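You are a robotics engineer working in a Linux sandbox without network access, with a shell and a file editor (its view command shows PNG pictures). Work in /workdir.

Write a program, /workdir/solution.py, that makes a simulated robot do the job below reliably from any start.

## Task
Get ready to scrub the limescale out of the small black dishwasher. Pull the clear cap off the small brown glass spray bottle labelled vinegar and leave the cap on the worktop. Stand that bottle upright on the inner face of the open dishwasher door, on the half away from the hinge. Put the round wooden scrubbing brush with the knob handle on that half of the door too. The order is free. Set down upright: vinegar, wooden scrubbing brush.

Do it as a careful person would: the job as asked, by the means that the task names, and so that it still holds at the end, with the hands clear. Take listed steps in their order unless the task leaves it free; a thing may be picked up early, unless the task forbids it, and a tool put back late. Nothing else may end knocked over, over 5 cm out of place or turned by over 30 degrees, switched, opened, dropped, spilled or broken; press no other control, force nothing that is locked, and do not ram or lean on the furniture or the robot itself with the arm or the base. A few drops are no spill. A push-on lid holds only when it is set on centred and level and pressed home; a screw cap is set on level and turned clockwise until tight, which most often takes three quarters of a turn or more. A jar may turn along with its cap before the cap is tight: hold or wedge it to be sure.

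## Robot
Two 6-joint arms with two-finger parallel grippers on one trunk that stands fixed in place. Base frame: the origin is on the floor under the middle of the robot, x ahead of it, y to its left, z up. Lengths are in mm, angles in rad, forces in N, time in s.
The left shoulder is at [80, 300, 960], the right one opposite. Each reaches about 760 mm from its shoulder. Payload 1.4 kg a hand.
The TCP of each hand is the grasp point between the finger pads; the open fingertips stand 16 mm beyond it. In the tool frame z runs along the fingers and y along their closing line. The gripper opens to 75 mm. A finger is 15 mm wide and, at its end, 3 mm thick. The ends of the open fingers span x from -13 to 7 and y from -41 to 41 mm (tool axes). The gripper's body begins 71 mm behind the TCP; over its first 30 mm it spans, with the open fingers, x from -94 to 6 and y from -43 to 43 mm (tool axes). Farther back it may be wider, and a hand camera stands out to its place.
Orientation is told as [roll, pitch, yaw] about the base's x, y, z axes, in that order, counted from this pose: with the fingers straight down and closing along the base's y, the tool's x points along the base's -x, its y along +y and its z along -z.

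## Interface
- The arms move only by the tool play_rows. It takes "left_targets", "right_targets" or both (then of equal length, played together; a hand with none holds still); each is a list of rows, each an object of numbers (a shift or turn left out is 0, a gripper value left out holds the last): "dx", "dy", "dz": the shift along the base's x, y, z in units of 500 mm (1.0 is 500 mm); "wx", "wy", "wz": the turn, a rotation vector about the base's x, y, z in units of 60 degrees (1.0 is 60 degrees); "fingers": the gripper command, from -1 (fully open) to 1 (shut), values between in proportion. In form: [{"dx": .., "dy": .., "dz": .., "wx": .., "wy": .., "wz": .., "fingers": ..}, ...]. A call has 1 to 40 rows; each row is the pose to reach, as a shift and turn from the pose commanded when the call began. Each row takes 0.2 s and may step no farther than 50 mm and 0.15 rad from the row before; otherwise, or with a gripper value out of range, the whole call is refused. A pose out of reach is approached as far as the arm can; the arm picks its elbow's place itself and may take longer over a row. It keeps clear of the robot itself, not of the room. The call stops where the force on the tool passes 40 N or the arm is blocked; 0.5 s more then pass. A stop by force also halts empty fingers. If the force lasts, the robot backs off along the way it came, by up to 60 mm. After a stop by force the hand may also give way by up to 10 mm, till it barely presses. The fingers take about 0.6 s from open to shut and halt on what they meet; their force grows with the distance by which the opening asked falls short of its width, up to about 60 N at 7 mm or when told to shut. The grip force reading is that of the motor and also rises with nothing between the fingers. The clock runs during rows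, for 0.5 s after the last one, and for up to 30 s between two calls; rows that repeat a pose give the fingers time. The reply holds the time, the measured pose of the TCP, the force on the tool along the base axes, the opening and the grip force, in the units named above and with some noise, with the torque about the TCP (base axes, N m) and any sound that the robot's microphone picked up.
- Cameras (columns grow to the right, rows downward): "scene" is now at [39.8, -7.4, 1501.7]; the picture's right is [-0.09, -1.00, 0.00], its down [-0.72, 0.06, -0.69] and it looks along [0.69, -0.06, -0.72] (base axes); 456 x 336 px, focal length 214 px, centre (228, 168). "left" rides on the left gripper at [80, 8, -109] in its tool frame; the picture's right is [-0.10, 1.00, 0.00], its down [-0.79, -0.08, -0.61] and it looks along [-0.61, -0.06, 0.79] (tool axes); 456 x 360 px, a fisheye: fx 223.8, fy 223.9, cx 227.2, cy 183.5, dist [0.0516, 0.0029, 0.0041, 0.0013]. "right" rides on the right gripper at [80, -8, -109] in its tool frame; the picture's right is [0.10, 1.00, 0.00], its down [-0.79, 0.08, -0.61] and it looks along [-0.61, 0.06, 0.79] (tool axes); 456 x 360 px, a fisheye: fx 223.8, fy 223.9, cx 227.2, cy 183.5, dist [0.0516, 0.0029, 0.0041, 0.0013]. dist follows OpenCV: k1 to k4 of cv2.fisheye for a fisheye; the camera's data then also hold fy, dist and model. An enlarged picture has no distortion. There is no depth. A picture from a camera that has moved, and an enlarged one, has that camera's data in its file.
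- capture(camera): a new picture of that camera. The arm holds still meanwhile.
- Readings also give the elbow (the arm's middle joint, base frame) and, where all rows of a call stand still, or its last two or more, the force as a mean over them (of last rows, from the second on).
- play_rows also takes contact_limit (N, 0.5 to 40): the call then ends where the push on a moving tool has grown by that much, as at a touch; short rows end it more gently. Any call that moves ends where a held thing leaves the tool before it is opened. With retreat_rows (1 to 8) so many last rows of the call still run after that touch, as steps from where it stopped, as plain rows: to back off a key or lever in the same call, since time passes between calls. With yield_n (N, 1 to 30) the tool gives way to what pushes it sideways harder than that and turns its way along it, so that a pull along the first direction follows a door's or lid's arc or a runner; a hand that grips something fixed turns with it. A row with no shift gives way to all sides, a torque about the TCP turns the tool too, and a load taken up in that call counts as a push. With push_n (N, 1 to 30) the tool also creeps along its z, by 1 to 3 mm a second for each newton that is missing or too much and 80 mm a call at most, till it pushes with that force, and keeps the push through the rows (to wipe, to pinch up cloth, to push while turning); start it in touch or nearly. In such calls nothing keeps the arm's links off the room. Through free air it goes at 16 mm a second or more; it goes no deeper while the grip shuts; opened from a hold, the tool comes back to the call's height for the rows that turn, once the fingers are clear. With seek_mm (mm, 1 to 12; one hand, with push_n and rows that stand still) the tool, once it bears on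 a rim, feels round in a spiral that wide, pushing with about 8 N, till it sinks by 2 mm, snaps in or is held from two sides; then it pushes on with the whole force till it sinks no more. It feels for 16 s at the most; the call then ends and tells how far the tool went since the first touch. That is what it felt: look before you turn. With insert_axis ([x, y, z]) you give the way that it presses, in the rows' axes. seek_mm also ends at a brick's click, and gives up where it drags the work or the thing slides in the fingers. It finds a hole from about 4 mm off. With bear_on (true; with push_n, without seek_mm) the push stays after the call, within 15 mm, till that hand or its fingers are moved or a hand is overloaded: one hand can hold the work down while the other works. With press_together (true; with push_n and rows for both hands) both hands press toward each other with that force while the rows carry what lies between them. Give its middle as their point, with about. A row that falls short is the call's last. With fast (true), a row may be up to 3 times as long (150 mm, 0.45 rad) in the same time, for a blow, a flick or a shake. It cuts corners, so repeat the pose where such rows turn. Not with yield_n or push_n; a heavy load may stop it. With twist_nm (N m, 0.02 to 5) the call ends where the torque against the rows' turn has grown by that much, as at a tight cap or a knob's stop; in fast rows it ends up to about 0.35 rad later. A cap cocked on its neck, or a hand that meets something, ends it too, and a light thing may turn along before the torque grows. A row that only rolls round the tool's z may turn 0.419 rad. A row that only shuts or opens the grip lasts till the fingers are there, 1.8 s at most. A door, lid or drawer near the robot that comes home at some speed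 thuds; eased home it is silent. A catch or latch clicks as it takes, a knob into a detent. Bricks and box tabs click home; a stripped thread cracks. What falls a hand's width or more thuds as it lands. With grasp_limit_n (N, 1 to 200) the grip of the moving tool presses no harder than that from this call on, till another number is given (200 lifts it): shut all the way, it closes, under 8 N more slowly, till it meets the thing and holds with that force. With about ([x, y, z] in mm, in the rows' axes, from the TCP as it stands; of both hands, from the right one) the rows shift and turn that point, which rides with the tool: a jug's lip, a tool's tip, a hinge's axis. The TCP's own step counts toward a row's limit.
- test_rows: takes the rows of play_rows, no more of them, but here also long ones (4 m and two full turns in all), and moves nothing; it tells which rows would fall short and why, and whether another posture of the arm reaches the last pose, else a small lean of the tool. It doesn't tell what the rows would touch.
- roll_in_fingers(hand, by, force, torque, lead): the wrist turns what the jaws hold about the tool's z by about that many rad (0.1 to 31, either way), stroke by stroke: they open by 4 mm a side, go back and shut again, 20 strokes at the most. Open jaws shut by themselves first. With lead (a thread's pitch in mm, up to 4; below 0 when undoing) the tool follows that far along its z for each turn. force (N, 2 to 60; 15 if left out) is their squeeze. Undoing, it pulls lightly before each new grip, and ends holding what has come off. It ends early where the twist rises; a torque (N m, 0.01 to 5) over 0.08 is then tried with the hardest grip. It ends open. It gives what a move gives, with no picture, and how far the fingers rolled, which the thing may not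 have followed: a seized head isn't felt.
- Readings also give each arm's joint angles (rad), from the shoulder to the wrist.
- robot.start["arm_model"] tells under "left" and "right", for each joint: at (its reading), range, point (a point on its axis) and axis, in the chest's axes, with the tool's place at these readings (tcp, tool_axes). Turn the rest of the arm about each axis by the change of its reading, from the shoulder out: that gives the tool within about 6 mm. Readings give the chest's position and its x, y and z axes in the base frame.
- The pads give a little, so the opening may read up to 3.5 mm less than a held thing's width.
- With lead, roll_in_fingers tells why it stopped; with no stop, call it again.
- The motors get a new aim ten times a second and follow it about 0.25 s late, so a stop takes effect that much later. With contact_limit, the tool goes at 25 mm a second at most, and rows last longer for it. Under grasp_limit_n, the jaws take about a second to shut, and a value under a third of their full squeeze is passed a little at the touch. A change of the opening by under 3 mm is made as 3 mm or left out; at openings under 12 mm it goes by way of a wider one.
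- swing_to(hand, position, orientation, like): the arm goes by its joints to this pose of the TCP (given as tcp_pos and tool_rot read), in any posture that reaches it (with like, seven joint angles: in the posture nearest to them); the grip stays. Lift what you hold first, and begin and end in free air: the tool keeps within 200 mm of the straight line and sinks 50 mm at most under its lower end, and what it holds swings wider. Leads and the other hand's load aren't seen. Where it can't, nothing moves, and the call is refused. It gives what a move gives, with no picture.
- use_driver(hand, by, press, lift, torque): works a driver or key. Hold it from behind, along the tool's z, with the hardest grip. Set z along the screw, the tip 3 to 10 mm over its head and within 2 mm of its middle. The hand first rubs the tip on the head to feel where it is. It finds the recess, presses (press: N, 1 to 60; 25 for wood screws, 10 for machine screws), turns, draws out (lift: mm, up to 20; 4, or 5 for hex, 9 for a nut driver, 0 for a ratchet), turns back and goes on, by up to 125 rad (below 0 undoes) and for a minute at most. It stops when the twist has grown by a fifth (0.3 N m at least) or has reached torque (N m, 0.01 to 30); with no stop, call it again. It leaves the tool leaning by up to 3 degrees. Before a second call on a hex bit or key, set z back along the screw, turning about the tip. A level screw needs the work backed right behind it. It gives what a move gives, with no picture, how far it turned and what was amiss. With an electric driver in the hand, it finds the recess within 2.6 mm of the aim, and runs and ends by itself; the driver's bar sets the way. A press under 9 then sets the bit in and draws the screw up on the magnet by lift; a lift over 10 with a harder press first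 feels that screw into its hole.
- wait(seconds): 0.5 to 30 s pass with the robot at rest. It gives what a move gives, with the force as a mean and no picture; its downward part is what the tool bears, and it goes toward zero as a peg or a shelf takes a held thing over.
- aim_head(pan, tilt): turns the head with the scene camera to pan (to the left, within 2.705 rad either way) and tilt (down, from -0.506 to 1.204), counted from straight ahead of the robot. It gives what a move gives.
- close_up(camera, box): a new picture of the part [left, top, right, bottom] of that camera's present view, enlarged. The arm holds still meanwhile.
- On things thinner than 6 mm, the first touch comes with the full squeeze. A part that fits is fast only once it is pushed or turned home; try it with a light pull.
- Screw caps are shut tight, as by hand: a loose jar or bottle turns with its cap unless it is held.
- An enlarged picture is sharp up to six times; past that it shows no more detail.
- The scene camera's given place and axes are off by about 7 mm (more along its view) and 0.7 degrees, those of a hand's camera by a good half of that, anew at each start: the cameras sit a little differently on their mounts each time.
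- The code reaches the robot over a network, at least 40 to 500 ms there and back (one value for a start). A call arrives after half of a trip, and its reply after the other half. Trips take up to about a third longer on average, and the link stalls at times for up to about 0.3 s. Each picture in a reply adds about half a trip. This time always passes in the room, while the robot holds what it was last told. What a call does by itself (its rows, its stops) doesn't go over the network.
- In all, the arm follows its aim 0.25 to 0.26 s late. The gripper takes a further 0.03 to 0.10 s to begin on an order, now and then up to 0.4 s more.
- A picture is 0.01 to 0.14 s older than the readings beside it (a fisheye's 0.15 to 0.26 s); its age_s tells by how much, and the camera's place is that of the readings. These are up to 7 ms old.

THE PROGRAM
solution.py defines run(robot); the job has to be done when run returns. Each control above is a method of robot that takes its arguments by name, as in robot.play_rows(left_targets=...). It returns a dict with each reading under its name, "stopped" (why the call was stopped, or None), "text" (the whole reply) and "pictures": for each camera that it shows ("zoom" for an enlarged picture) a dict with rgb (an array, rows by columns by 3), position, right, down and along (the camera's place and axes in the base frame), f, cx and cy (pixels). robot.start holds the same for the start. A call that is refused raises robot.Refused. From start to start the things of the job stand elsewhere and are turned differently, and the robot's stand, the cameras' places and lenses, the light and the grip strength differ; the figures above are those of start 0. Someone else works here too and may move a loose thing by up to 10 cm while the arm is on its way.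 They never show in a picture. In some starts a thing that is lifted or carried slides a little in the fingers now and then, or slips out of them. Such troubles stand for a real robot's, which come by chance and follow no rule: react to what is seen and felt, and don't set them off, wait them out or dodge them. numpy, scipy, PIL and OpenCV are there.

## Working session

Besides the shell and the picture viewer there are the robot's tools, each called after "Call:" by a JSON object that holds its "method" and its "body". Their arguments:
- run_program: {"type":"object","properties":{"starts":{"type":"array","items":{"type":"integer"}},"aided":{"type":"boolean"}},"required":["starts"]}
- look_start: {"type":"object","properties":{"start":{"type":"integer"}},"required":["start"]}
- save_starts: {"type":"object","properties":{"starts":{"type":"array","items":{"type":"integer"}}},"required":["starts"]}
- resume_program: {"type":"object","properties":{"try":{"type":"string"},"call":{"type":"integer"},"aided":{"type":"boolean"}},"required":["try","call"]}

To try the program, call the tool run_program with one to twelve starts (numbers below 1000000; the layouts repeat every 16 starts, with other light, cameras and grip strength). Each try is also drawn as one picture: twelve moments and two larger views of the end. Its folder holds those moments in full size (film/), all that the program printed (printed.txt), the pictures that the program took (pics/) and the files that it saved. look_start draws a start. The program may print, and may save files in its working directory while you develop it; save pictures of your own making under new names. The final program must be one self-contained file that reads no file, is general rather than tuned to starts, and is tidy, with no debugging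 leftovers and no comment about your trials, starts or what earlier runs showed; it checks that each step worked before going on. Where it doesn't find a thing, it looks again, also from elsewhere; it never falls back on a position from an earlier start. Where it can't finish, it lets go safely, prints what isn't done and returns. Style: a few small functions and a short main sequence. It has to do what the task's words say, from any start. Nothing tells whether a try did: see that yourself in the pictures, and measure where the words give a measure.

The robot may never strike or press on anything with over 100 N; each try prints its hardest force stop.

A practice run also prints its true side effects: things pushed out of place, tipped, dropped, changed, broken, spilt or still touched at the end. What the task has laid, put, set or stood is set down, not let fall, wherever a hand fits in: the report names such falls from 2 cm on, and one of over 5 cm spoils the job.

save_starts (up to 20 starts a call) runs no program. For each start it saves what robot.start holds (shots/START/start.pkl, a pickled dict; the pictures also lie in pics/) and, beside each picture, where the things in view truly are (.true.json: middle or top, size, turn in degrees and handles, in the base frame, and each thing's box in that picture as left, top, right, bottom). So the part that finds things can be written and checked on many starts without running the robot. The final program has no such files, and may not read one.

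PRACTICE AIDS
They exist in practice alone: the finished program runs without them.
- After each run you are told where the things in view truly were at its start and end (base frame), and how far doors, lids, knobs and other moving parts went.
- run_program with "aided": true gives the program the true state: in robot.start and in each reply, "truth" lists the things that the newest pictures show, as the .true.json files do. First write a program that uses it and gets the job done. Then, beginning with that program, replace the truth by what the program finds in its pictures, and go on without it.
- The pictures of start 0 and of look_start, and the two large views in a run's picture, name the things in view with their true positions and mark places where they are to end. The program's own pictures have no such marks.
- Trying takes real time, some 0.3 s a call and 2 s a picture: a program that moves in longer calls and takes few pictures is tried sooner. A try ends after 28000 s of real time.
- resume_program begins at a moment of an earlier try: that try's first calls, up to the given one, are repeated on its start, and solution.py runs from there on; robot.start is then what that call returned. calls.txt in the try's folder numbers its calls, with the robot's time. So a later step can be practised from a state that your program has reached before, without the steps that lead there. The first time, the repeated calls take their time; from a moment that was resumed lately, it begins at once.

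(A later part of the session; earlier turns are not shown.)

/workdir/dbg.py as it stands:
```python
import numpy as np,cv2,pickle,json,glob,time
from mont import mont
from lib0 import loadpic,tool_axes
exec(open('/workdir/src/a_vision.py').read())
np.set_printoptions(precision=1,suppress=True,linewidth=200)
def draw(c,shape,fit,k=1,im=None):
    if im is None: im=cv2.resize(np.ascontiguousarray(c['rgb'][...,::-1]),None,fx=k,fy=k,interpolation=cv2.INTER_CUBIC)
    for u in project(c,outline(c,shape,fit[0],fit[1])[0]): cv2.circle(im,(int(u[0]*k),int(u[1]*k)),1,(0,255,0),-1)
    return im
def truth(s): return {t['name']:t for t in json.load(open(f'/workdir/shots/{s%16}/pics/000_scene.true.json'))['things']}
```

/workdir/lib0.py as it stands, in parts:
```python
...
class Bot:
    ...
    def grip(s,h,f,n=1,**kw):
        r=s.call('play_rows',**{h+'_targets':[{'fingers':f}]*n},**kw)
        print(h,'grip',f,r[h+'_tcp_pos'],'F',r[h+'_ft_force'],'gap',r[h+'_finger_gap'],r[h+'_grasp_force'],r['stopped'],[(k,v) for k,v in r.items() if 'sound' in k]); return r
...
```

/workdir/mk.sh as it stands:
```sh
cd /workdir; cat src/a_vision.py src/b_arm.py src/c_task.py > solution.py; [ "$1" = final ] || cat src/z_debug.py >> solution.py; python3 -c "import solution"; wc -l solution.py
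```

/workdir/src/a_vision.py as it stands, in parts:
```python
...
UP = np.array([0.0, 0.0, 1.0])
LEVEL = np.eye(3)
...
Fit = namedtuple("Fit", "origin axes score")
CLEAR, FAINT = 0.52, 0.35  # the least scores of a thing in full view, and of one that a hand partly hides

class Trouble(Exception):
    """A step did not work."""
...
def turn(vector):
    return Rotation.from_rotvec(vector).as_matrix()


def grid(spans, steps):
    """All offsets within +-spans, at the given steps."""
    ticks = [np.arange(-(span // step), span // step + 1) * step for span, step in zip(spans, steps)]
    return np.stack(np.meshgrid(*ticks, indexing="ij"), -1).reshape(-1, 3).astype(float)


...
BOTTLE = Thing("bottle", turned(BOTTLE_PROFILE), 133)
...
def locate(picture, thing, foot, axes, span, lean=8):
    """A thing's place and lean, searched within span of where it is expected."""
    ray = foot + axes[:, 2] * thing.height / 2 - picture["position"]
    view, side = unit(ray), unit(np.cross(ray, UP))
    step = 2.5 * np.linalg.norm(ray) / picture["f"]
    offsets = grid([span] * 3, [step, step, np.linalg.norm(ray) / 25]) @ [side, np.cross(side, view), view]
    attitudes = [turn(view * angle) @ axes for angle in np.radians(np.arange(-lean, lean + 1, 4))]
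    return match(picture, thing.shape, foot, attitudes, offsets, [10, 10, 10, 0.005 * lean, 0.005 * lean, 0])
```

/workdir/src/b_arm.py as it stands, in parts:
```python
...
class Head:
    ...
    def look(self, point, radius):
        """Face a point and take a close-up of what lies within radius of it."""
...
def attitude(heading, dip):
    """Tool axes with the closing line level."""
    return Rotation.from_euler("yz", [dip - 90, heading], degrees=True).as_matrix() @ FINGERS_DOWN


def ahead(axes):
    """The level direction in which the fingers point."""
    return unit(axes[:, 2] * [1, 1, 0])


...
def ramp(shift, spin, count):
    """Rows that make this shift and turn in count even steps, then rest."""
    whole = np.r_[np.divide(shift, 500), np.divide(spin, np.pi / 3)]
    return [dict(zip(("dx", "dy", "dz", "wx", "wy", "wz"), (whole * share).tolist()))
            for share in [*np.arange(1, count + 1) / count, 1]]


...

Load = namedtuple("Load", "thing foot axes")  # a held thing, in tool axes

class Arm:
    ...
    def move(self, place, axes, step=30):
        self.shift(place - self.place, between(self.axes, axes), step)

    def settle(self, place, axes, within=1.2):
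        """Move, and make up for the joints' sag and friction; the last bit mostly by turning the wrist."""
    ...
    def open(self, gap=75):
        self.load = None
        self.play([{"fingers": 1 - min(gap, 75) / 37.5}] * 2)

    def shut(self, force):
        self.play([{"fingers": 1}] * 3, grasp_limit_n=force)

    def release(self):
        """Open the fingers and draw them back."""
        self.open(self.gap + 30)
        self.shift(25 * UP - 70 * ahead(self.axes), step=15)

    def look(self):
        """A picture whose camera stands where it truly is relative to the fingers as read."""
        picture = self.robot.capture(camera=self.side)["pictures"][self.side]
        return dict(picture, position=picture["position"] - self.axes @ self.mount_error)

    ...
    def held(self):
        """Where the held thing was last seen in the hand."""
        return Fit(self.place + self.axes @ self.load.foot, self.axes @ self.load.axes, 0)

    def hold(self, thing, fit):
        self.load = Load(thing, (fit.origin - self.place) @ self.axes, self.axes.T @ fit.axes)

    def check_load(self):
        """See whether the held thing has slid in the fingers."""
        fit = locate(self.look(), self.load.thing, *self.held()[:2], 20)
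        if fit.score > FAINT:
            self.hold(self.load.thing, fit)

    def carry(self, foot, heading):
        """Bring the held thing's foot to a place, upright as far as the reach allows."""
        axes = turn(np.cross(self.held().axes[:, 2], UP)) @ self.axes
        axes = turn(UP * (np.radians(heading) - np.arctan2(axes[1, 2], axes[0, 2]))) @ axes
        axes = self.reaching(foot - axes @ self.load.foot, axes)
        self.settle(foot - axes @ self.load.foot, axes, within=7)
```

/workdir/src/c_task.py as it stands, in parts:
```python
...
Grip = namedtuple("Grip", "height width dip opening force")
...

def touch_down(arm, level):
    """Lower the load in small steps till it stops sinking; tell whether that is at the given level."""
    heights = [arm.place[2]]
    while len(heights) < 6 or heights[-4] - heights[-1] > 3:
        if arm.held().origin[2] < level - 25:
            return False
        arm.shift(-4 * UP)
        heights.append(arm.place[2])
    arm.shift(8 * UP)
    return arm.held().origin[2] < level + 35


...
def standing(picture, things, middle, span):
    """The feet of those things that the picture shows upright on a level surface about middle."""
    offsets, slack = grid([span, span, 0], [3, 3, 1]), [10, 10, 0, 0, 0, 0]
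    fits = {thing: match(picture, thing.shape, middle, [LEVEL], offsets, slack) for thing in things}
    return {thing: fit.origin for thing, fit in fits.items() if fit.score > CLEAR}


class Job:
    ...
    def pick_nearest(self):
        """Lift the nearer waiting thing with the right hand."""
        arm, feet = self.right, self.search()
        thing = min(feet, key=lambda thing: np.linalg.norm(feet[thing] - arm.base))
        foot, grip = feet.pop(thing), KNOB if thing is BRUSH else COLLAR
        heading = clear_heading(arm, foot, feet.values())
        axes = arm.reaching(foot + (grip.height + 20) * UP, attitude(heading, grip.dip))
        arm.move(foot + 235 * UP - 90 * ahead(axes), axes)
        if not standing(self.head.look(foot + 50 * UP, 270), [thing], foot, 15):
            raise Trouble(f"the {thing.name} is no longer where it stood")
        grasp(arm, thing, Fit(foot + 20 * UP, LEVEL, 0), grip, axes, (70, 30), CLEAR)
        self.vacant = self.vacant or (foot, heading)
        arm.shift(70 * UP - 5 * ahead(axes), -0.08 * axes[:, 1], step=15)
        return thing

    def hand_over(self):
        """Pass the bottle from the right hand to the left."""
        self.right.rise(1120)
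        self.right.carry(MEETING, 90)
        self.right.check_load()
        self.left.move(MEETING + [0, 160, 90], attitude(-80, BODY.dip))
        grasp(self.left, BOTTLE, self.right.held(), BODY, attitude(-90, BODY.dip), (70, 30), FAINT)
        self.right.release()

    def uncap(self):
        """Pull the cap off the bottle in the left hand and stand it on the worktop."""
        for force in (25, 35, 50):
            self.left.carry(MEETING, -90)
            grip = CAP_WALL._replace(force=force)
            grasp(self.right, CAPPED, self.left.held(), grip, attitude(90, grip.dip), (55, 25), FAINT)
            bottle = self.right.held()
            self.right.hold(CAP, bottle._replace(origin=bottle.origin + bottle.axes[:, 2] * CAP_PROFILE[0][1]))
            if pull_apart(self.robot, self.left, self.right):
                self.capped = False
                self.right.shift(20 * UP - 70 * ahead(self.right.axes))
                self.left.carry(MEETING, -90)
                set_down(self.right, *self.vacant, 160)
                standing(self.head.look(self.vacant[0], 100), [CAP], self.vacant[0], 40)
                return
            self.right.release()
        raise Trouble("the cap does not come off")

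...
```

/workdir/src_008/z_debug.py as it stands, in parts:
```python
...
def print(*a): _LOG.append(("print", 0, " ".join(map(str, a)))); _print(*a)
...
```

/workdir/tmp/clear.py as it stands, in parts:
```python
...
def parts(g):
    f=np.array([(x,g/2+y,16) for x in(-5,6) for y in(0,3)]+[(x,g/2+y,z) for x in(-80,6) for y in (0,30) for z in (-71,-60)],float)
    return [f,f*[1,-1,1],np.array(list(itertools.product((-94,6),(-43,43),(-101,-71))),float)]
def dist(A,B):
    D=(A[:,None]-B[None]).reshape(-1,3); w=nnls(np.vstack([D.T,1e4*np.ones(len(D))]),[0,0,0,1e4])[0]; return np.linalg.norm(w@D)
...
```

View /workdir/tmp/m.png

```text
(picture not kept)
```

```bash
cd /workdir && cat src/a_vision.py src/b_arm.py > solution.py && cat >> solution.py <<'E'

def run(robot):
    def tell(r):
        t=[(t['centre'],t['tilt']) for t in r.get('truth',[]) if 'scrub' in t['name']]
        print(r.get('t'),r['right_tcp_pos'],r['right_finger_gap'],r['right_grasp_force'],t,r['stopped'],r.get('heard'))
    tell(robot.start)
    for i in range(2): tell(robot.wait(seconds=0.5))
    robot.capture(camera="right")
    for i in range(8):
        tell(robot.play_rows(right_targets=ramp([0,0,12],[0,0,0],1)[:1]))
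        if i%2: robot.capture(camera="right")
E
sed -n 30,40p runs/009_start10/calls.txt | cut -c1-150
```

```text
30 40.5 s play_rows
31 41.8 s play_rows
32 44.0 s play_rows
33 47.7 s play_rows
34 49.0 s aim_head
35 49.1 s capture
36 49.4 s close_up
37 53.9 s play_rows
38 55.2 s aim_head
39 55.4 s capture
40 55.6 s close_up
```

Call:
{"method": "resume_program", "body": {"try": "009_start10", "call": 29, "aided": true}}

```text
start 10: the program ran to its end; ended at 49 s after 15 calls; force stops 0; side effects: pot brush is still touched; picture: runs/010_start10/film.png
truly, at the start (base frame, mm): vinegar mister middle [756.0, -61.0, 915.0], turned -134.0 degrees; open dishwasher door top [455.0, 301.0, 1008.0], turned 0.0 degrees; wooden scrubbing brush middle [500.0, -100.0, 907.0], turned 0.0 degrees; dishwasher door middle [531.0, 300.0, 987.0], turned to 89.0 degrees (shut 0.0, open 89.0); top kitchen unit drawer middle [723.0, -275.0, 733.0], slid to 0.0 (shut 0.0, open 655.0); spray arm middle [745.0, -420.0, 868.0], turned 84.0 degrees; second kitchen unit drawer middle [723.0, -275.0, 600.0], slid to 0.0 (shut 0.0, open 655.0); nail brush middle [815.0, -430.0, 877.0], turned 88.0 degrees; vinegar mister cap middle [756.0, -61.0, 978.0], turned -134.0 degrees; vinegar mister button middle [756.0, -61.0, 981.0], slid to -0.0 (shut 0.0, open 4.0)
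truly, at the end (base frame, mm): vinegar mister middle [756.0, -61.0, 915.0], turned -134.0 degrees; open dishwasher door top [455.0, 301.0, 1008.0], turned 0.0 degrees; wooden scrubbing brush middle [501.0, -99.0, 989.0], turned 0.0 degrees; vinegar mister button middle [756.0, -61.0, 981.0], slid to -0.0 (shut 0.0, open 4.0); vinegar mister cap middle [756.0, -61.0, 978.0], turned -134.0 degrees; dishwasher door middle [531.0, 300.0, 987.0], turned to 89.0 degrees (shut 0.0, open 89.0); towel roll middle [816.0, 80.0, 1051.0]; top kitchen unit drawer middle [723.0, -275.0, 733.0], slid to 0.0 (shut 0.0, open 655.0); lid middle [730.0, 178.0, 812.0], turned 0.0 degrees; spray arm middle [745.0, -420.0, 868.0], turned 84.0 degrees; mustard jar middle [730.0, 178.0, 773.0], turned 0.0 degrees
truly, parts that move: dishwasher door turns from 0 (shut) to 89 (open) degrees: 89 at the start, 89 to 89 on the way, 89 at the end; top kitchen unit drawer slides from 0 (shut) to 655 (open) mm: 0 at the start, 0 to 0 on the way, 0 at the end; second kitchen unit drawer slides from 0 (shut) to 655 (open) mm: 0 at the start, 0 to 0 on the way, 0 at the end; vinegar mister button slides from 0 (shut) to 4 (open) mm: -0 at the start, -0 to -0 on the way, -0 at the end; start key slides from 0 (shut) to 2 (open) mm: -0 at the start, -0 to -0 on the way, -0 at the end; power key slides from 0 (shut) to 2 (open) mm: -0 at the start, -0 to -0 on the way, -0 at the end
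38.0 [495.3, -100.4, 943.5] 30.0 32.9 [([500.0, -100.0, 907.0], 1)] None None
39.1 [495.4, -100.3, 943.5] 30.0 32.5 [([500.0, -100.0, 907.0], 1)] None None
40.3 [495.4, -100.3, 943.5] 30.0 32.6 [([500.0, -100.0, 907.0], 1)] None None
41.4 [494.5, -100.9, 944.6] 30.0 32.1 [([498.0, -101.0, 908.0], 1)] None None
42.3 [493.8, -101.3, 955.7] 31.4 0.5 [([498.0, -100.0, 917.0], 0)] None None
43.4 [494.8, -102.1, 968.0] 30.4 28.4 [([499.0, -100.0, 929.0], 0)] None None
44.3 [495.1, -100.6, 980.7] 30.4 28.4 [([500.0, -100.0, 941.0], 0)] None None
45.5 [494.8, -100.4, 991.1] 30.4 28.1 [([499.0, -100.0, 952.0], 0)] None None
46.3 [494.7, -100.6, 1004.5] 30.4 27.7 [([500.0, -100.0, 965.0], 0)] None None
47.5 [495.9, -100.2, 1015.3] 30.4 28.3 [([500.0, -99.0, 976.0], 0)] None None
48.4 [495.9, -100.3, 1027.7] 30.4 27.8 [([501.0, -99.0, 989.0], 0)] None None
```

```bash
cd /workdir && sh mk.sh && cat > tmp/clear2.py <<'E'
from clear import *
def cl(hL,dL,gL,hR,dR,gR,diff,bL=4,bR=4):
    L=[(p-[0,0,bL])@S.attitude(-diff/2,dL).T+[0,0,hL] for p in parts(gL)]; R=[(p-[0,0,bR])@S.attitude(diff/2,dR).T+[0,0,hR] for p in parts(gR)]
    return round(min(dist(a,b) for a in L for b in R))
print('009',cl(47,20,43,95,25,45,180), '008',cl(50,15,43,95,20,50,135,0,0))
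for hL in (45,35,28,22):
  for dL in (15,10,5):
    print(hL,dL,[(diff,cl(hL,dL,75,96,18,22,diff),cl(hL,dL,43,96,18,40,diff),cl(hL,dL,43,120,42,42,diff)) for diff in (135,160,180)])
import json
for s in range(16):
    T={t['name']:t for t in json.load(open(f'/workdir/shots/{s}/pics/000_scene.true.json'))['things']}
    print(s,[ (k[:8],(v.get('centre') or v.get('top'))[:2]) for k,v in T.items() if k in('open dishwasher door','vinegar mister','wooden scrubbing brush')])
E
cd tmp && python3 clear2.py
```

```text
621 solution.py
009 0 008 0
45 15 [(135, 12, 0, 6), (160, 20, 0, 7), (180, 22, 1, 13)]
45 10 [(135, 16, 0, 11), (160, 22, 1, 13), (180, 24, 4, 19)]
45 5 [(135, 19, 4, 15), (160, 24, 4, 19), (180, 25, 8, 24)]
35 15 [(135, 17, 1, 10), (160, 23, 2, 12), (180, 24, 6, 18)]
35 10 [(135, 21, 5, 16), (160, 26, 5, 19), (180, 26, 10, 25)]
35 5 [(135, 24, 9, 21), (160, 28, 9, 25), (180, 27, 14, 31)]
28 15 [(135, 20, 4, 13), (160, 25, 4, 16), (180, 25, 9, 22)]
28 10 [(135, 24, 9, 19), (160, 28, 9, 23), (180, 27, 14, 29)]
28 5 [(135, 28, 13, 25), (160, 31, 14, 30), (180, 30, 19, 35)]
22 15 [(135, 22, 7, 16), (160, 27, 7, 19), (180, 27, 12, 25)]
22 10 [(135, 27, 12, 22), (160, 30, 12, 26), (180, 29, 18, 32)]
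22 5 [(135, 32, 17, 29), (160, 34, 17, 34), (180, 33, 23, 39)]
0 [('vinegar ', [757.0, -175.0]), ('open dis', [555.0, 201.0]), ('wooden s', [600.0, -200.0])]
1 [('vinegar ', [651.0, -243.0]), ('open dis', [555.0, 251.0]), ('wooden s', [600.0, -150.0])]
2 [('vinegar ', [681.0, -214.0]), ('open dis', [555.0, 201.0]), ('wooden s', [600.0, -200.0])]
3 [('vinegar ', [657.0, -323.0]), ('open dis', [605.0, 151.0]), ('wooden s', [650.0, -250.0])]
4 [('vinegar ', [742.0, -309.0]), ('open dis', [555.0, 201.0]), ('wooden s', [600.0, -200.0])]
5 [('vinegar ', [654.0, -128.0]), ('open dis', [555.0, 201.0]), ('wooden s', [600.0, -200.0])]
6 [('vinegar ', [664.0, -227.0]), ('open dis', [555.0, 201.0]), ('wooden s', [600.0, -200.0])]
7 [('vinegar ', [626.0, -129.0]), ('open dis', [505.0, 201.0]), ('wooden s', [550.0, -200.0])]
8 [('vinegar ', [618.0, -141.0]), ('open dis', [455.0, 301.0]), ('wooden s', [500.0, -100.0])]
9 [('vinegar ', [630.0, -84.0]), ('open dis', [555.0, 251.0]), ('wooden s', [600.0, -150.0])]
10 [('vinegar ', [756.0, -61.0]), ('open dis', [455.0, 301.0]), ('wooden s', [500.0, -100.0])]
11 [('vinegar ', [549.0, -177.0]), ('open dis', [455.0, 301.0]), ('wooden s', [500.0, -100.0])]
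12 [('vinegar ', [758.0, -261.0]), ('open dis', [555.0, 201.0]), ('wooden s', [600.0, -200.0])]
13 [('vinegar ', [567.0, -274.0]), ('open dis', [505.0, 201.0]), ('wooden s', [550.0, -200.0])]
14 [('vinegar ', [669.0, -316.0]), ('open dis', [555.0, 151.0]), ('wooden s', [600.0, -250.0])]
15 [('vinegar ', [620.0, -229.0]), ('open dis', [555.0, 251.0]), ('wooden s', [600.0, -150.0])]
```

```bash
cd /workdir && python3 - <<'E'
def sub(path,*pairs):
    s=open(path).read()
    for a,b in pairs:
        assert s.count(a)==1,(path,a,s.count(a))
        s=s.replace(a,b)
    open(path,'w').write(s)
open('ed.py','w').write('''def sub(path,*pairs):
    s=open(path).read()
    for a,b in pairs:
        assert s.count(a)==1,(path,a,s.count(a))
        s=s.replace(a,b)
    open(path,'w').write(s)
''')
sub('src/a_vision.py',
('CLEAR, FAINT = 0.52, 0.35  # the least scores of a thing in full view, and of one that a hand partly hides',
 'SURE, CLEAR, FAINT = 0.62, 0.5, 0.35  # the least scores in a wide search, near an expected place, and in a hand'),
('searched within span of where it is expected."""','searched within span (across, up, along the view) of where it is expected."""'),
('grid([span] * 3, [step, step','grid(span, [step, step'))
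sub('src/b_arm.py',
('Load = namedtuple("Load", "thing foot axes")  # a held thing, in tool axes',
 'Load = namedtuple("Load", "thing foot axes up")  # a held thing as it is seen, and what was up when it stood; in tool axes'),
('''    def release(self):
        """Open the fingers and draw them back."""
        self.open(self.gap + 30)
''','''    def release(self, wider=30):
        """Open the fingers and draw them back."""
        self.open(self.gap + wider)
'''),
('''    def hold(self, thing, fit):
        self.load = Load(thing, (fit.origin - self.place) @ self.axes, self.axes.T @ fit.axes)
''','''    def hold(self, thing, fit, up=UP):
        self.load = Load(thing, (fit.origin - self.place) @ self.axes, self.axes.T @ fit.axes, up @ self.axes)
'''),
('''        fit = locate(self.look(), self.load.thing, *self.held()[:2], 20)
        if fit.score > FAINT:
            self.hold(self.load.thing, fit)
''','''        last = self.held()
        fit = locate(self.look(), self.load.thing, last.origin, last.axes, (8, 25, 15))
        if fit.score > FAINT:
            self.hold(self.load.thing, fit, fit.axes @ last.axes.T @ self.axes @ self.load.up)
'''),
('np.cross(self.held().axes[:, 2], UP)','np.cross(self.axes @ self.load.up, UP)'))
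s=open('src/c_task.py').read()
a=s.index('Grip = '); b=s.index('def touch_down')
s=s[:a]+'''Grip = namedtuple("Grip", "height width dip opening force standoffs")
KNOB = Grip(65, 30, 22, 56, 40, (150, 90, 35))
COLLAR = Grip(95, 22, 18, 50, 50, (150, 90, 35))
BODY = Grip(32, 43, 7, 75, 60, (70, 30))
CAP_WALL = Grip(119, 20, 42, 42, 25, (55, 25))


def grasp(arm, thing, foot, grip, axes, least):
    """Close in on an upright thing, looking anew at each standoff, and shut the fingers on it."""
    def aim(fit):
        return fit.origin + fit.axes[:, 2] * grip.height - 3 * axes[:, 2]

    arm.open(grip.opening)
    fit, span = Fit(foot, LEVEL, 0), (40, 40, 40)
    for back in [*grip.standoffs, 0, 0, 0, 0]:
        target = aim(fit)
        arm.settle(target - back * ahead(axes) + back / 8 * UP, axes, within=1.2 + back / 15)
        fit, span = locate(arm.look(), thing, fit.origin, LEVEL, (110, 30, 110) if back > 80 else span), (16, 16, 20)
        if fit.score < least or np.linalg.norm(aim(fit) - target) > 50:
            raise Trouble(f"the {thing.name} is not where the {arm.side} hand expected it")
        if np.linalg.norm(aim(fit) - arm.place) < 3.5:
            break
        axes = turn(ahead(axes) * -(axes[:, 1] @ fit.axes[:, 2])) @ axes
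    arm.hold(thing, fit)
    arm.shut(grip.force)
    if abs(arm.gap - grip.width) > 4:
        arm.release(12)
        raise Trouble(f"the {arm.side} hand got a bad hold of the {thing.name}")


'''+s[b:]
open('src/c_task.py','w').write(s)
sub('src/c_task.py',
('''        arm.move(foot + 235 * UP - 90 * ahead(axes), axes)
        if not standing(self.head.look(foot + 50 * UP, 270), [thing], foot, 15):
            raise Trouble(f"the {thing.name} is no longer where it stood")
        grasp(arm, thing, Fit(foot + 20 * UP, LEVEL, 0), grip, axes, (70, 30), CLEAR)
''','''        arm.move(foot + 220 * UP - 150 * ahead(axes), axes)
        grasp(arm, thing, foot + 10 * UP, grip, axes, CLEAR)
'''),
('grasp(self.left, BOTTLE, self.right.held(), BODY, attitude(-90, BODY.dip), (70, 30), FAINT)\n        self.right.release()',
 'grasp(self.left, BOTTLE, self.right.held().origin, BODY, attitude(-90, BODY.dip), FAINT)\n        self.right.release(12)'),
('self.left.held(), grip, attitude(90, grip.dip), (55, 25), FAINT)','self.left.held().origin, grip, attitude(90, grip.dip), FAINT)'),
('            self.right.release()\n        raise','            self.right.release(12)\n        raise'))
E
sh mk.sh
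```

```text
621 solution.py
```

Call:
{"method": "run_program", "body": {"starts": [1,10,3], "aided": true}}

```text
start 1: the program ran to its end; ended at 271 s after 174 calls; force stops 0; side effects: mister is still touched; picture: runs/011_start1/film.png
truly, at the start (base frame, mm): vinegar mister middle [651.0, -243.0, 915.0], turned 86.0 degrees; open dishwasher door top [555.0, 251.0, 1008.0], turned 0.0 degrees; wooden scrubbing brush middle [600.0, -150.0, 907.0], turned 0.0 degrees; vinegar mister cap middle [651.0, -243.0, 978.0], turned 86.0 degrees; vinegar mister button middle [651.0, -243.0, 981.0], slid to -0.0 (shut 0.0, open 4.0); dishwasher door middle [631.0, 250.0, 987.0], turned to 89.0 degrees (shut 0.0, open 89.0)
truly, at the end (base frame, mm): vinegar mister middle [550.0, 316.0, 1065.0], turned -99.0 degrees; open dishwasher door top [555.0, 251.0, 1008.0], turned 0.0 degrees; wooden scrubbing brush middle [559.0, 188.0, 1055.0], turned 49.0 degrees; vinegar mister button middle [545.0, 317.0, 1131.0], slid to -0.0 (shut 0.0, open 4.0); dishwasher door middle [631.0, 251.0, 987.0], turned to 89.0 degrees (shut 0.0, open 89.0); dishwasher filter middle [885.0, 341.0, 980.0], turned 0.0 degrees; sump cover middle [885.0, 223.0, 987.0], turned 0.0 degrees; water tank middle [877.0, 251.0, 905.0], slid to 0.0 (shut 0.0, open 200.0); tub light button middle [829.0, 266.0, 1336.0], slid to -0.0 (shut 0.0, open 2.0); vinegar mister cap middle [617.0, -197.0, 874.0], turned 88.0 degrees; mustard jar middle [830.0, 128.0, 773.0], turned 0.0 degrees
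truly, parts that move: vinegar mister button slides from 0 (shut) to 4 (open) mm: -0 at the start, -0 to -0 on the way, -0 at the end; dishwasher door turns from 0 (shut) to 89 (open) degrees: 89 at the start, 89 to 89 on the way, 89 at the end; top kitchen unit drawer slides from 0 (shut) to 655 (open) mm: 0 at the start, 0 to 0 on the way, 0 at the end; start key slides from 0 (shut) to 2 (open) mm: -0 at the start, -0 to -0 on the way, -0 at the end; power key slides from 0 (shut) to 2 (open) mm: -0 at the start, -0 to -0 on the way, -0 at the end; sign slider slides from 0 (shut) to 58 (open) mm: 0 at the start, 0 to 0 on the way, 0 at the end; second kitchen unit drawer slides from 0 (shut) to 655 (open) mm: 0 at the start, 0 to 0 on the way, 0 at the end; tub light button slides from 0 (shut) to 2 (open) mm: -0 at the start, -0 to -0 on the way, -0 at the end
the brush is not where the right hand expected it
TROUBLE the left arm stopped in row 2 (left hand): the arm was blocked (hand on something outside); the commanded pose is now the measured one

start 10: the program ran to its end; ended at 236 s after 160 calls; force stops 0; side effects: none; picture: runs/011_start10/film.png
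truly, at the start (base frame, mm): vinegar mister middle [756.0, -61.0, 915.0], turned -134.0 degrees; open dishwasher door top [455.0, 301.0, 1008.0], turned 0.0 degrees; wooden scrubbing brush middle [500.0, -100.0, 907.0], turned 0.0 degrees; dishwasher door middle [531.0, 300.0, 987.0], turned to 89.0 degrees (shut 0.0, open 89.0); top kitchen unit drawer middle [723.0, -275.0, 733.0], slid to 0.0 (shut 0.0, open 655.0); spray arm middle [745.0, -420.0, 868.0], turned 84.0 degrees; second kitchen unit drawer middle [723.0, -275.0, 600.0], slid to 0.0 (shut 0.0, open 655.0); nail brush middle [815.0, -430.0, 877.0], turned 88.0 degrees; vinegar mister cap middle [756.0, -61.0, 978.0], turned -134.0 degrees; vinegar mister button middle [756.0, -61.0, 981.0], slid to -0.0 (shut 0.0, open 4.0)
truly, at the end (base frame, mm): vinegar mister middle [455.0, 347.0, 1063.0], turned 36.0 degrees; open dishwasher door top [455.0, 301.0, 1008.0], turned 0.0 degrees; wooden scrubbing brush middle [442.0, 231.0, 1055.0], turned 27.0 degrees; vinegar mister button middle [456.0, 347.0, 1129.0], slid to -0.0 (shut 0.0, open 4.0); dishwasher door middle [531.0, 301.0, 987.0], turned to 89.0 degrees (shut 0.0, open 89.0); spray arm middle [745.0, -420.0, 868.0], turned 84.0 degrees; sponge middle [730.0, -620.0, 876.0]
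truly, parts that move: dishwasher door turns from 0 (shut) to 89 (open) degrees: 89 at the start, 89 to 89 on the way, 89 at the end; top kitchen unit drawer slides from 0 (shut) to 655 (open) mm: 0 at the start, 0 to 0 on the way, 0 at the end; second kitchen unit drawer slides from 0 (shut) to 655 (open) mm: 0 at the start, 0 to 0 on the way, 0 at the end; vinegar mister button slides from 0 (shut) to 4 (open) mm: -0 at the start, -0 to -0 on the way, -0 at the end; start key slides from 0 (shut) to 2 (open) mm: -0 at the start, -0 to -0 on the way, -0 at the end; power key slides from 0 (shut) to 2 (open) mm: -0 at the start, -0 to -0 on the way, -0 at the end; sign slider slides from 0 (shut) to 58 (open) mm: 0 at the start, 0 to 0 on the way, 0 at the end; tub light button slides from 0 (shut) to 2 (open) mm: -0 at the start, -0 to -0 on the way, -0 at the end

start 3: the program ran to its end; ended at 245 s after 170 calls; force stops 0; side effects: none; picture: runs/011_start3/film.png
truly, at the start (base frame, mm): vinegar mister middle [657.0, -323.0, 915.0], turned 118.0 degrees; open dishwasher door top [605.0, 151.0, 1008.0], turned 0.0 degrees; wooden scrubbing brush middle [650.0, -250.0, 907.0], turned 0.0 degrees; vinegar mister cap middle [657.0, -323.0, 978.0], turned 118.0 degrees; vinegar mister button middle [657.0, -323.0, 981.0], slid to -0.0 (shut 0.0, open 4.0); dishwasher door middle [681.0, 150.0, 987.0], turned to 89.0 degrees (shut 0.0, open 89.0)
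truly, at the end (base frame, mm): vinegar mister middle [568.0, 206.0, 1064.0], turned -63.0 degrees; open dishwasher door top [605.0, 151.0, 1008.0], turned 0.0 degrees; wooden scrubbing brush middle [574.0, 71.0, 1055.0], turned 46.0 degrees; vinegar mister cap middle [635.0, -249.0, 874.0], turned 109.0 degrees
truly, parts that move: vinegar mister button slides from 0 (shut) to 4 (open) mm: -0 at the start, -0 to -0 on the way, -0 at the end; dishwasher door turns from 0 (shut) to 89 (open) degrees: 89 at the start, 89 to 89 on the way, 89 at the end; start key slides from 0 (shut) to 2 (open) mm: -0 at the start, -0 to -0 on the way, -0 at the end; power key slides from 0 (shut) to 2 (open) mm: -0 at the start, -0 to -0 on the way, -0 at the end; top kitchen unit drawer slides from 0 (shut) to 655 (open) mm: 0 at the start, 0 to 0 on the way, 0 at the end; second kitchen unit drawer slides from 0 (shut) to 655 (open) mm: 0 at the start, 0 to 0 on the way, 0 at the end; sign slider slides from 0 (shut) to 58 (open) mm: 0 at the start, 0 to 0 on the way, 0 at the end; tub light button slides from 0 (shut) to 2 (open) mm: -0 at the start, -0 to -0 on the way, -0 at the end
```

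```bash
cd /workdir && python3 show.py 011_start1 cf 100 180 | grep -v "^[0-9]* grasp" | cut -c1-200 | awk '!/pull_ap/ || NR%3==0 || /pop/'; for s in 1 10 3; do python3 show.py 011_start$s f | grep -E "head" | cut -c1-120; done; python3 show.py 011_start1 p 60 180 >/dev/null
```

```text
100 shut L d0,0,0 p267.5,-58.1,1085.4 r-20.1,-82.2,-70.3 F-0.8,1.4,-0.1 g43.0 
101 open R d0,0,0 p277.1,-50.7,1146.8 r0.7,-72.7,89.6 F2.5,-0.2,0.8 g33.5 
102 release R d0,-70,25 p273.8,-119.7,1173.8 r-1.1,-73.0,91.8 F-2.8,3.5,-3.6 g33.5 
103 carry L d15,21,-14 p281.1,-36.5,1062.7 r-27.5,-80.0,-61.6 F-0.8,-0.3,1.0 g43.0 
104 carry L d1,-0,9 p280.5,-36.0,1064.5 r-22.6,-80.9,-67.4 F-2.5,0.7,0.2 g43.0 
105 carry L d2,-1,7 p283.6,-37.3,1072.2 r-16.8,-82.8,-73.1 F-1.4,0.9,-0.3 g43.0 
106 open R d0,0,0 p275.5,-119.6,1174.8 r-1.4,-73.2,92.2 F-0.3,0.6,-0.8 g42.5 
  FIT 108 CAPPED hand [ 294.1  -11.5 1033.6] d [12.4 29.2 -6.9] lean [ 1.5 -4. ] 0.76 true [298.0, -31.0, 1020.0] 3
  FIT 110 CAPPED hand [ 292.2  -13.2 1031. ] d [-1.9 -1.7 -2.6] lean [ 1.9 -5.3] 0.75 true [298.0, -31.0, 1020.0] 3
  FIT 114 CAPPED hand [ 291.3  -21.5 1030.1] d [-0.9 -8.4 -0.9] lean [ 2.2 -2. ] 0.65 true [298.0, -31.0, 1021.0] 3
115 shut R d0,0,0 p296.7,-26.4,1149.2 r3.5,-47.1,87.1 F0.6,-0.5,1.0 g20.9 
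116 pull_ap L d-1,1,-7 p283.9,-37.4,1072.3 r-17.1,-82.8,-72.7 F0.0,-0.8,0.1 g43.0 R d0,1,4 p296.6,-26.2,1149.1 r3.5,-47.1,87.1 F3.5,1.2,3.5 g20.9 
119 pull_ap L d-2,1,-7 p282.9,-37.7,1071.3 r-18.5,-82.6,-71.5 F0.4,-0.5,2.2 g43.0 R d0,1,4 p297.2,-26.4,1149.1 r3.4,-47.3,87.1 F0.8,0.7,-1.4 g20.9 
122 pull_ap L d-2,1,-6 p282.3,-37.5,1071.1 r-19.8,-82.4,-70.2 F0.7,-1.4,4.3 g43.0 R d0,1,4 p297.1,-26.0,1149.7 r3.3,-47.4,87.3 F-1.4,-1.0,-8.3 g20.9 
125 pull_ap L d-2,2,-6 p281.0,-37.4,1070.3 r-21.2,-82.2,-68.9 F0.5,-1.3,5.8 g43.0 R d0,1,4 p297.0,-25.4,1150.1 r3.3,-47.5,87.3 F1.6,0.3,-6.8 g20.9 
128 pull_ap L d-2,2,-6 p280.3,-36.1,1068.9 r-23.3,-81.9,-67.0 F1.6,-1.4,9.3 g43.0 R d-0,1,4 p296.8,-24.9,1150.7 r3.2,-47.6,87.3 F-0.5,-0.2,-13.4 g20.9 
131 pull_ap L d-3,2,-6 p278.2,-35.1,1068.4 r-24.9,-81.5,-65.6 F2.5,-2.2,13.4 g43.0 R d-0,1,4 p296.6,-24.4,1151.8 r3.3,-47.9,87.2 F0.3,2.4,-12.6 g20.9 
134 pull_ap L d-3,2,-5 p276.6,-34.3,1067.5 r-26.6,-81.1,-64.0 F1.1,-1.5,14.9 g43.0 R d-0,1,4 p296.3,-23.8,1151.9 r3.2,-48.0,87.4 F0.1,-0.2,-16.2 g20.9 
137 pull_ap L d-3,3,-5 p274.7,-33.6,1062.6 r-29.5,-80.0,-61.3 F1.8,-0.4,17.3 g43.0 R d-1,0,4 p296.0,-22.9,1153.0 r3.0,-48.3,87.7 F1.0,1.3,-17.7 g20.9 
138 pull_ap L d-3,3,-5 p230.6,7.1,939.2 r-44.4,-49.4,-45.1 F1.3,-0.4,0.6 g43.0 R d-1,0,4 p292.4,-7.9,1244.5 r-28.0,-61.5,118.1 F-0.5,1.0,1.5 g20.3  heardpop
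139 uncap R d-4,-70,20 p289.7,-74.5,1263.3 r-28.3,-61.6,118.4 F-2.7,1.6,-5.2 g20.3 
140 carry L d52,-45,133 p286.1,-38.5,1066.3 r-24.8,-79.6,-64.8 F-1.5,0.8,0.1 g43.0 
141 carry R d316,-125,-227 p606.7,-196.6,1040.4 r2.7,-48.5,7.6 F-6.4,-1.5,-3.2 g20.3 
  FIT 142 CAP hand [ 607.9 -195.9 1025.3] d [ 0.1 -1.2  1.2] lean [-4.1 -2.5] 0.77 true [609.0, -195.0, 1014.0] 3
143 carry R d-0,-2,-125 p608.4,-199.5,920.0 r3.4,-45.8,5.7 F-0.1,0.2,1.7 g20.3 
144 touch_d R d-0,-0,-4 p607.4,-199.5,915.1 r3.4,-45.6,5.7 F-0.5,1.0,1.4 g20.3 
145 touch_d R d-0,-0,-4 p607.8,-199.5,911.3 r3.4,-45.7,5.7 F-0.3,0.1,1.4 g20.3 
146 touch_d R d-0,-0,-4 p607.0,-199.9,905.5 r3.4,-45.4,5.7 F-3.8,-0.1,0.8 g20.3 
147 touch_d R d-0,-0,-4 p607.6,-200.1,902.4 r3.3,-45.3,5.7 F-0.6,0.4,1.6 g20.3 
148 touch_d R d-0,-0,-4 p608.6,-199.9,899.9 r3.4,-45.4,5.7 F0.4,0.5,1.5 g20.3 
149 touch_d R d-0,-0,-4 p608.3,-200.1,895.5 r3.3,-45.3,5.7 F-0.9,0.1,2.3 g20.3 
150 touch_d R d-0,-0,-4 p608.3,-199.9,891.2 r3.4,-45.3,5.6 F-0.5,0.7,1.8 g20.3 
151 touch_d R d-0,-0,-4 p608.4,-200.1,887.8 r3.4,-45.4,5.6 F-0.4,1.4,1.7 g20.3 
152 touch_d R d-0,-0,-4 p610.2,-199.8,886.3 r3.4,-45.8,5.6 F0.2,0.3,2.6 g20.3 
153 touch_d R d-0,-0,-4 p611.5,-199.5,886.4 r3.5,-46.3,5.6 F3.5,0.8,3.7 g20.3 
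154 touch_d R d-0,-0,-4 p613.0,-199.4,886.1 r3.5,-46.9,5.5 F-0.9,0.5,4.2 g20.3 
155 touch_d R d0,0,8 p613.0,-199.0,886.6 r3.5,-46.9,5.5 F-1.5,-0.8,1.5 g20.3 
156 open R d0,0,0 p611.9,-194.2,887.2 r4.8,-46.8,5.2 F-3.2,0.5,1.3 g50.2 
157 release R d-69,-14,25 p538.5,-213.4,895.1 r3.9,-43.9,5.2 F5.4,1.2,-0.1 g50.4 
158 rise R d0,0,205 p537.1,-214.2,1108.0 r4.0,-45.1,5.0 F-5.3,-0.3,-4.6 g50.4 
159 park R d-137,-266,22 p402.8,-481.4,1126.0 r-0.1,-64.0,-28.4 F2.1,0.1,2.1 g50.4 
  FIT 162 CAP head [ 624.8 -193.   860. ] d [17.9  4.9  0. ] lean [0. 0.] 0.92 true [617.0, -197.0, 860.0] 0
163 rise L d0,0,123 p287.6,-40.5,1196.9 r-21.0,-81.1,-68.9 F-3.0,2.3,-4.4 g43.0 
164 carry L d249,354,-7 p531.8,309.8,1181.3 r-8.8,-80.1,8.1 F-2.9,-0.2,-4.4 g43.0 
165 carry L d5,3,8 p536.1,312.3,1190.8 r-20.6,-82.3,20.7 F-1.3,-0.3,-2.6 g43.0 
  FIT 166 BOTTLE hand [ 532.4  310.5 1158.6] d [-6.8  0.5 -0.5] lean [-1.   2.1] 0.56 true [543.0, 312.0, 1135.0] 0
167 carry L d6,1,-111 p542.2,314.6,1083.3 r-41.8,-84.2,42.3 F0.0,-0.4,0.9 g43.0 
168 touch_d L d-0,-0,-4 p542.6,314.7,1079.9 r-45.5,-84.4,46.0 F-0.4,-0.1,0.6 g43.0 
169 touch_d L d-0,-0,-4 p541.8,314.6,1076.0 r-45.0,-84.4,45.5 F0.0,-0.7,0.9 g43.0 
170 touch_d L d-0,-0,-4 p542.7,314.6,1071.8 r-45.0,-84.4,45.6 F-0.6,-0.9,2.0 g43.0 
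171 touch_d L d-0,-0,-4 p542.6,314.7,1067.2 r-44.7,-84.4,45.3 F-0.7,0.0,0.5 g43.0 
172 touch_d L d-0,-0,-4 p542.6,315.2,1065.1 r-46.8,-84.6,47.3 F0.8,-1.6,0.2 g43.0 
173 touch_d L d-0,-0,-4 p542.9,315.0,1065.1 r-50.1,-84.9,50.6 F-1.4,-0.1,1.5 g43.0 
174 touch_d L d-0,-0,-4 p542.2,314.4,1064.9 r-52.7,-85.1,53.2 F0.8,-0.2,0.3 g43.0 stopped in row 2 (left hand): the arm was blocked (hand on something outside); the commanded pose is now the measured 
   PRINT 174 TROUBLE the left arm stopped in row 2 (left hand): the arm was blocked (hand on something outside); the commanded pose is now the measured one
  FIT 13 DOOR head [ 553.9  255.9 1008. ] d [23.9 35.9  0. ] lean [0. 0.] 0.88
  FIT 16 BRUSH head [ 608.6 -147.1  860. ] d [-31.4  72.9   0. ] lean [0. 0.] 0.78 true [600.0, -150.0, 860.0] 0
  FIT 16 BOTTLE head [ 658.2 -239.1  860. ] d [ 18.2 -19.1   0. ] lean [0. 0.] 0.93 true [651.0, -243.0, 860.0] 0
  FIT 31 BRUSH head [ 606.9 -197.9  860. ] d [-33.1  22.1   0. ] lean [0. 0.] 0.81 true [598.0, -201.0, 860.0] 0
  FIT 31 BOTTLE head [ 658.1 -238.8  860. ] d [ 18.1 -18.8   0. ] lean [0. 0.] 0.73 true [651.0, -243.0, 860.0] 0
  FIT 64 BRUSH head [ 563.1  195.1 1008. ] d [21.2  4.2  0. ] lean [0. 0.] 0.91 true [559.0, 188.0, 1007.0] 1
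  FIT 67 BOTTLE head [ 658.2 -239.1  860. ] d [ 18.2 -19.1   0. ] lean [0. 0.] 0.93 true [651.0, -243.0, 860.0] 0
  FIT 162 CAP head [ 624.8 -193.   860. ] d [17.9  4.9  0. ] lean [0. 0.] 0.92 true [617.0, -197.0, 860.0] 0
  FIT 12 DOOR head [ 456.2  294.7 1008. ] d [-73.8  74.7   0. ] lean [0. 0.] 0.8
  FIT 15 BRUSH head [ 502.5 -106.2  860. ] d [-137.5  113.8    0. ] lean [0. 0.] 0.83 true [500.0, -100.0, 860.0] 0
  FIT 15 BOTTLE head [757.3 -65.9 860. ] d [117.3 154.1   0. ] lean [0. 0.] 0.86 true [756.0, -61.0, 860.0] 0
  FIT 46 BRUSH head [ 448.4  230.2 1008. ] d [4.  0.6 0. ] lean [0. 0.] 0.92 true [442.0, 231.0, 1007.0] 1
  FIT 49 BOTTLE head [757.  -65.8 860. ] d [117.  154.2   0. ] lean [0. 0.] 0.87 true [756.0, -61.0, 860.0] 0
  FIT 130 CAP head [ 512.3 -106.8  860. ] d [ 9.8 -0.6  0. ] lean [0. 0.] 0.92 true [509.0, -103.0, 860.0] 0
  FIT 157 BOTTLE head [ 461.6  347.4 1008. ] d [19.6 -2.2  0. ] lean [0. 0.] 0.75 true [455.0, 347.0, 1007.0] 1
  FIT 13 DOOR head [ 581.2  144.7 1008. ] d [ 51.2 -75.3   0. ] lean [0. 0.] 0.67
  FIT 16 BRUSH head [ 630.  -245.4  860. ] d [-10.  -25.4   0. ] lean [0. 0.] 0.79 true [650.0, -250.0, 860.0] 0
  FIT 16 BOTTLE head [ 636.7 -316.7  860. ] d [ -3.3 -96.7   0. ] lean [0. 0.] 0.89 true [657.0, -323.0, 860.0] 0
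  FIT 50 BRUSH head [ 558.5   67.7 1008. ] d [-10.5 -12.    0. ] lean [0. 0.] 0.84 true [574.0, 71.0, 1008.0] 1
  FIT 53 BOTTLE head [ 637.1 -316.8  860. ] d [ -2.9 -96.8   0. ] lean [0. 0.] 0.9 true [657.0, -323.0, 860.0] 0
  FIT 147 CAP head [ 615.8 -244.1  860. ] d [-14.2   1.3   0. ] lean [0. 0.] 0.91 true [635.0, -249.0, 860.0] 0
  FIT 167 BOTTLE head [ 551.6  199.4 1008. ] d [-15.7  -0.3   0. ] lean [0. 0.] 0.72 true [568.0, 206.0, 1008.0] 1
```

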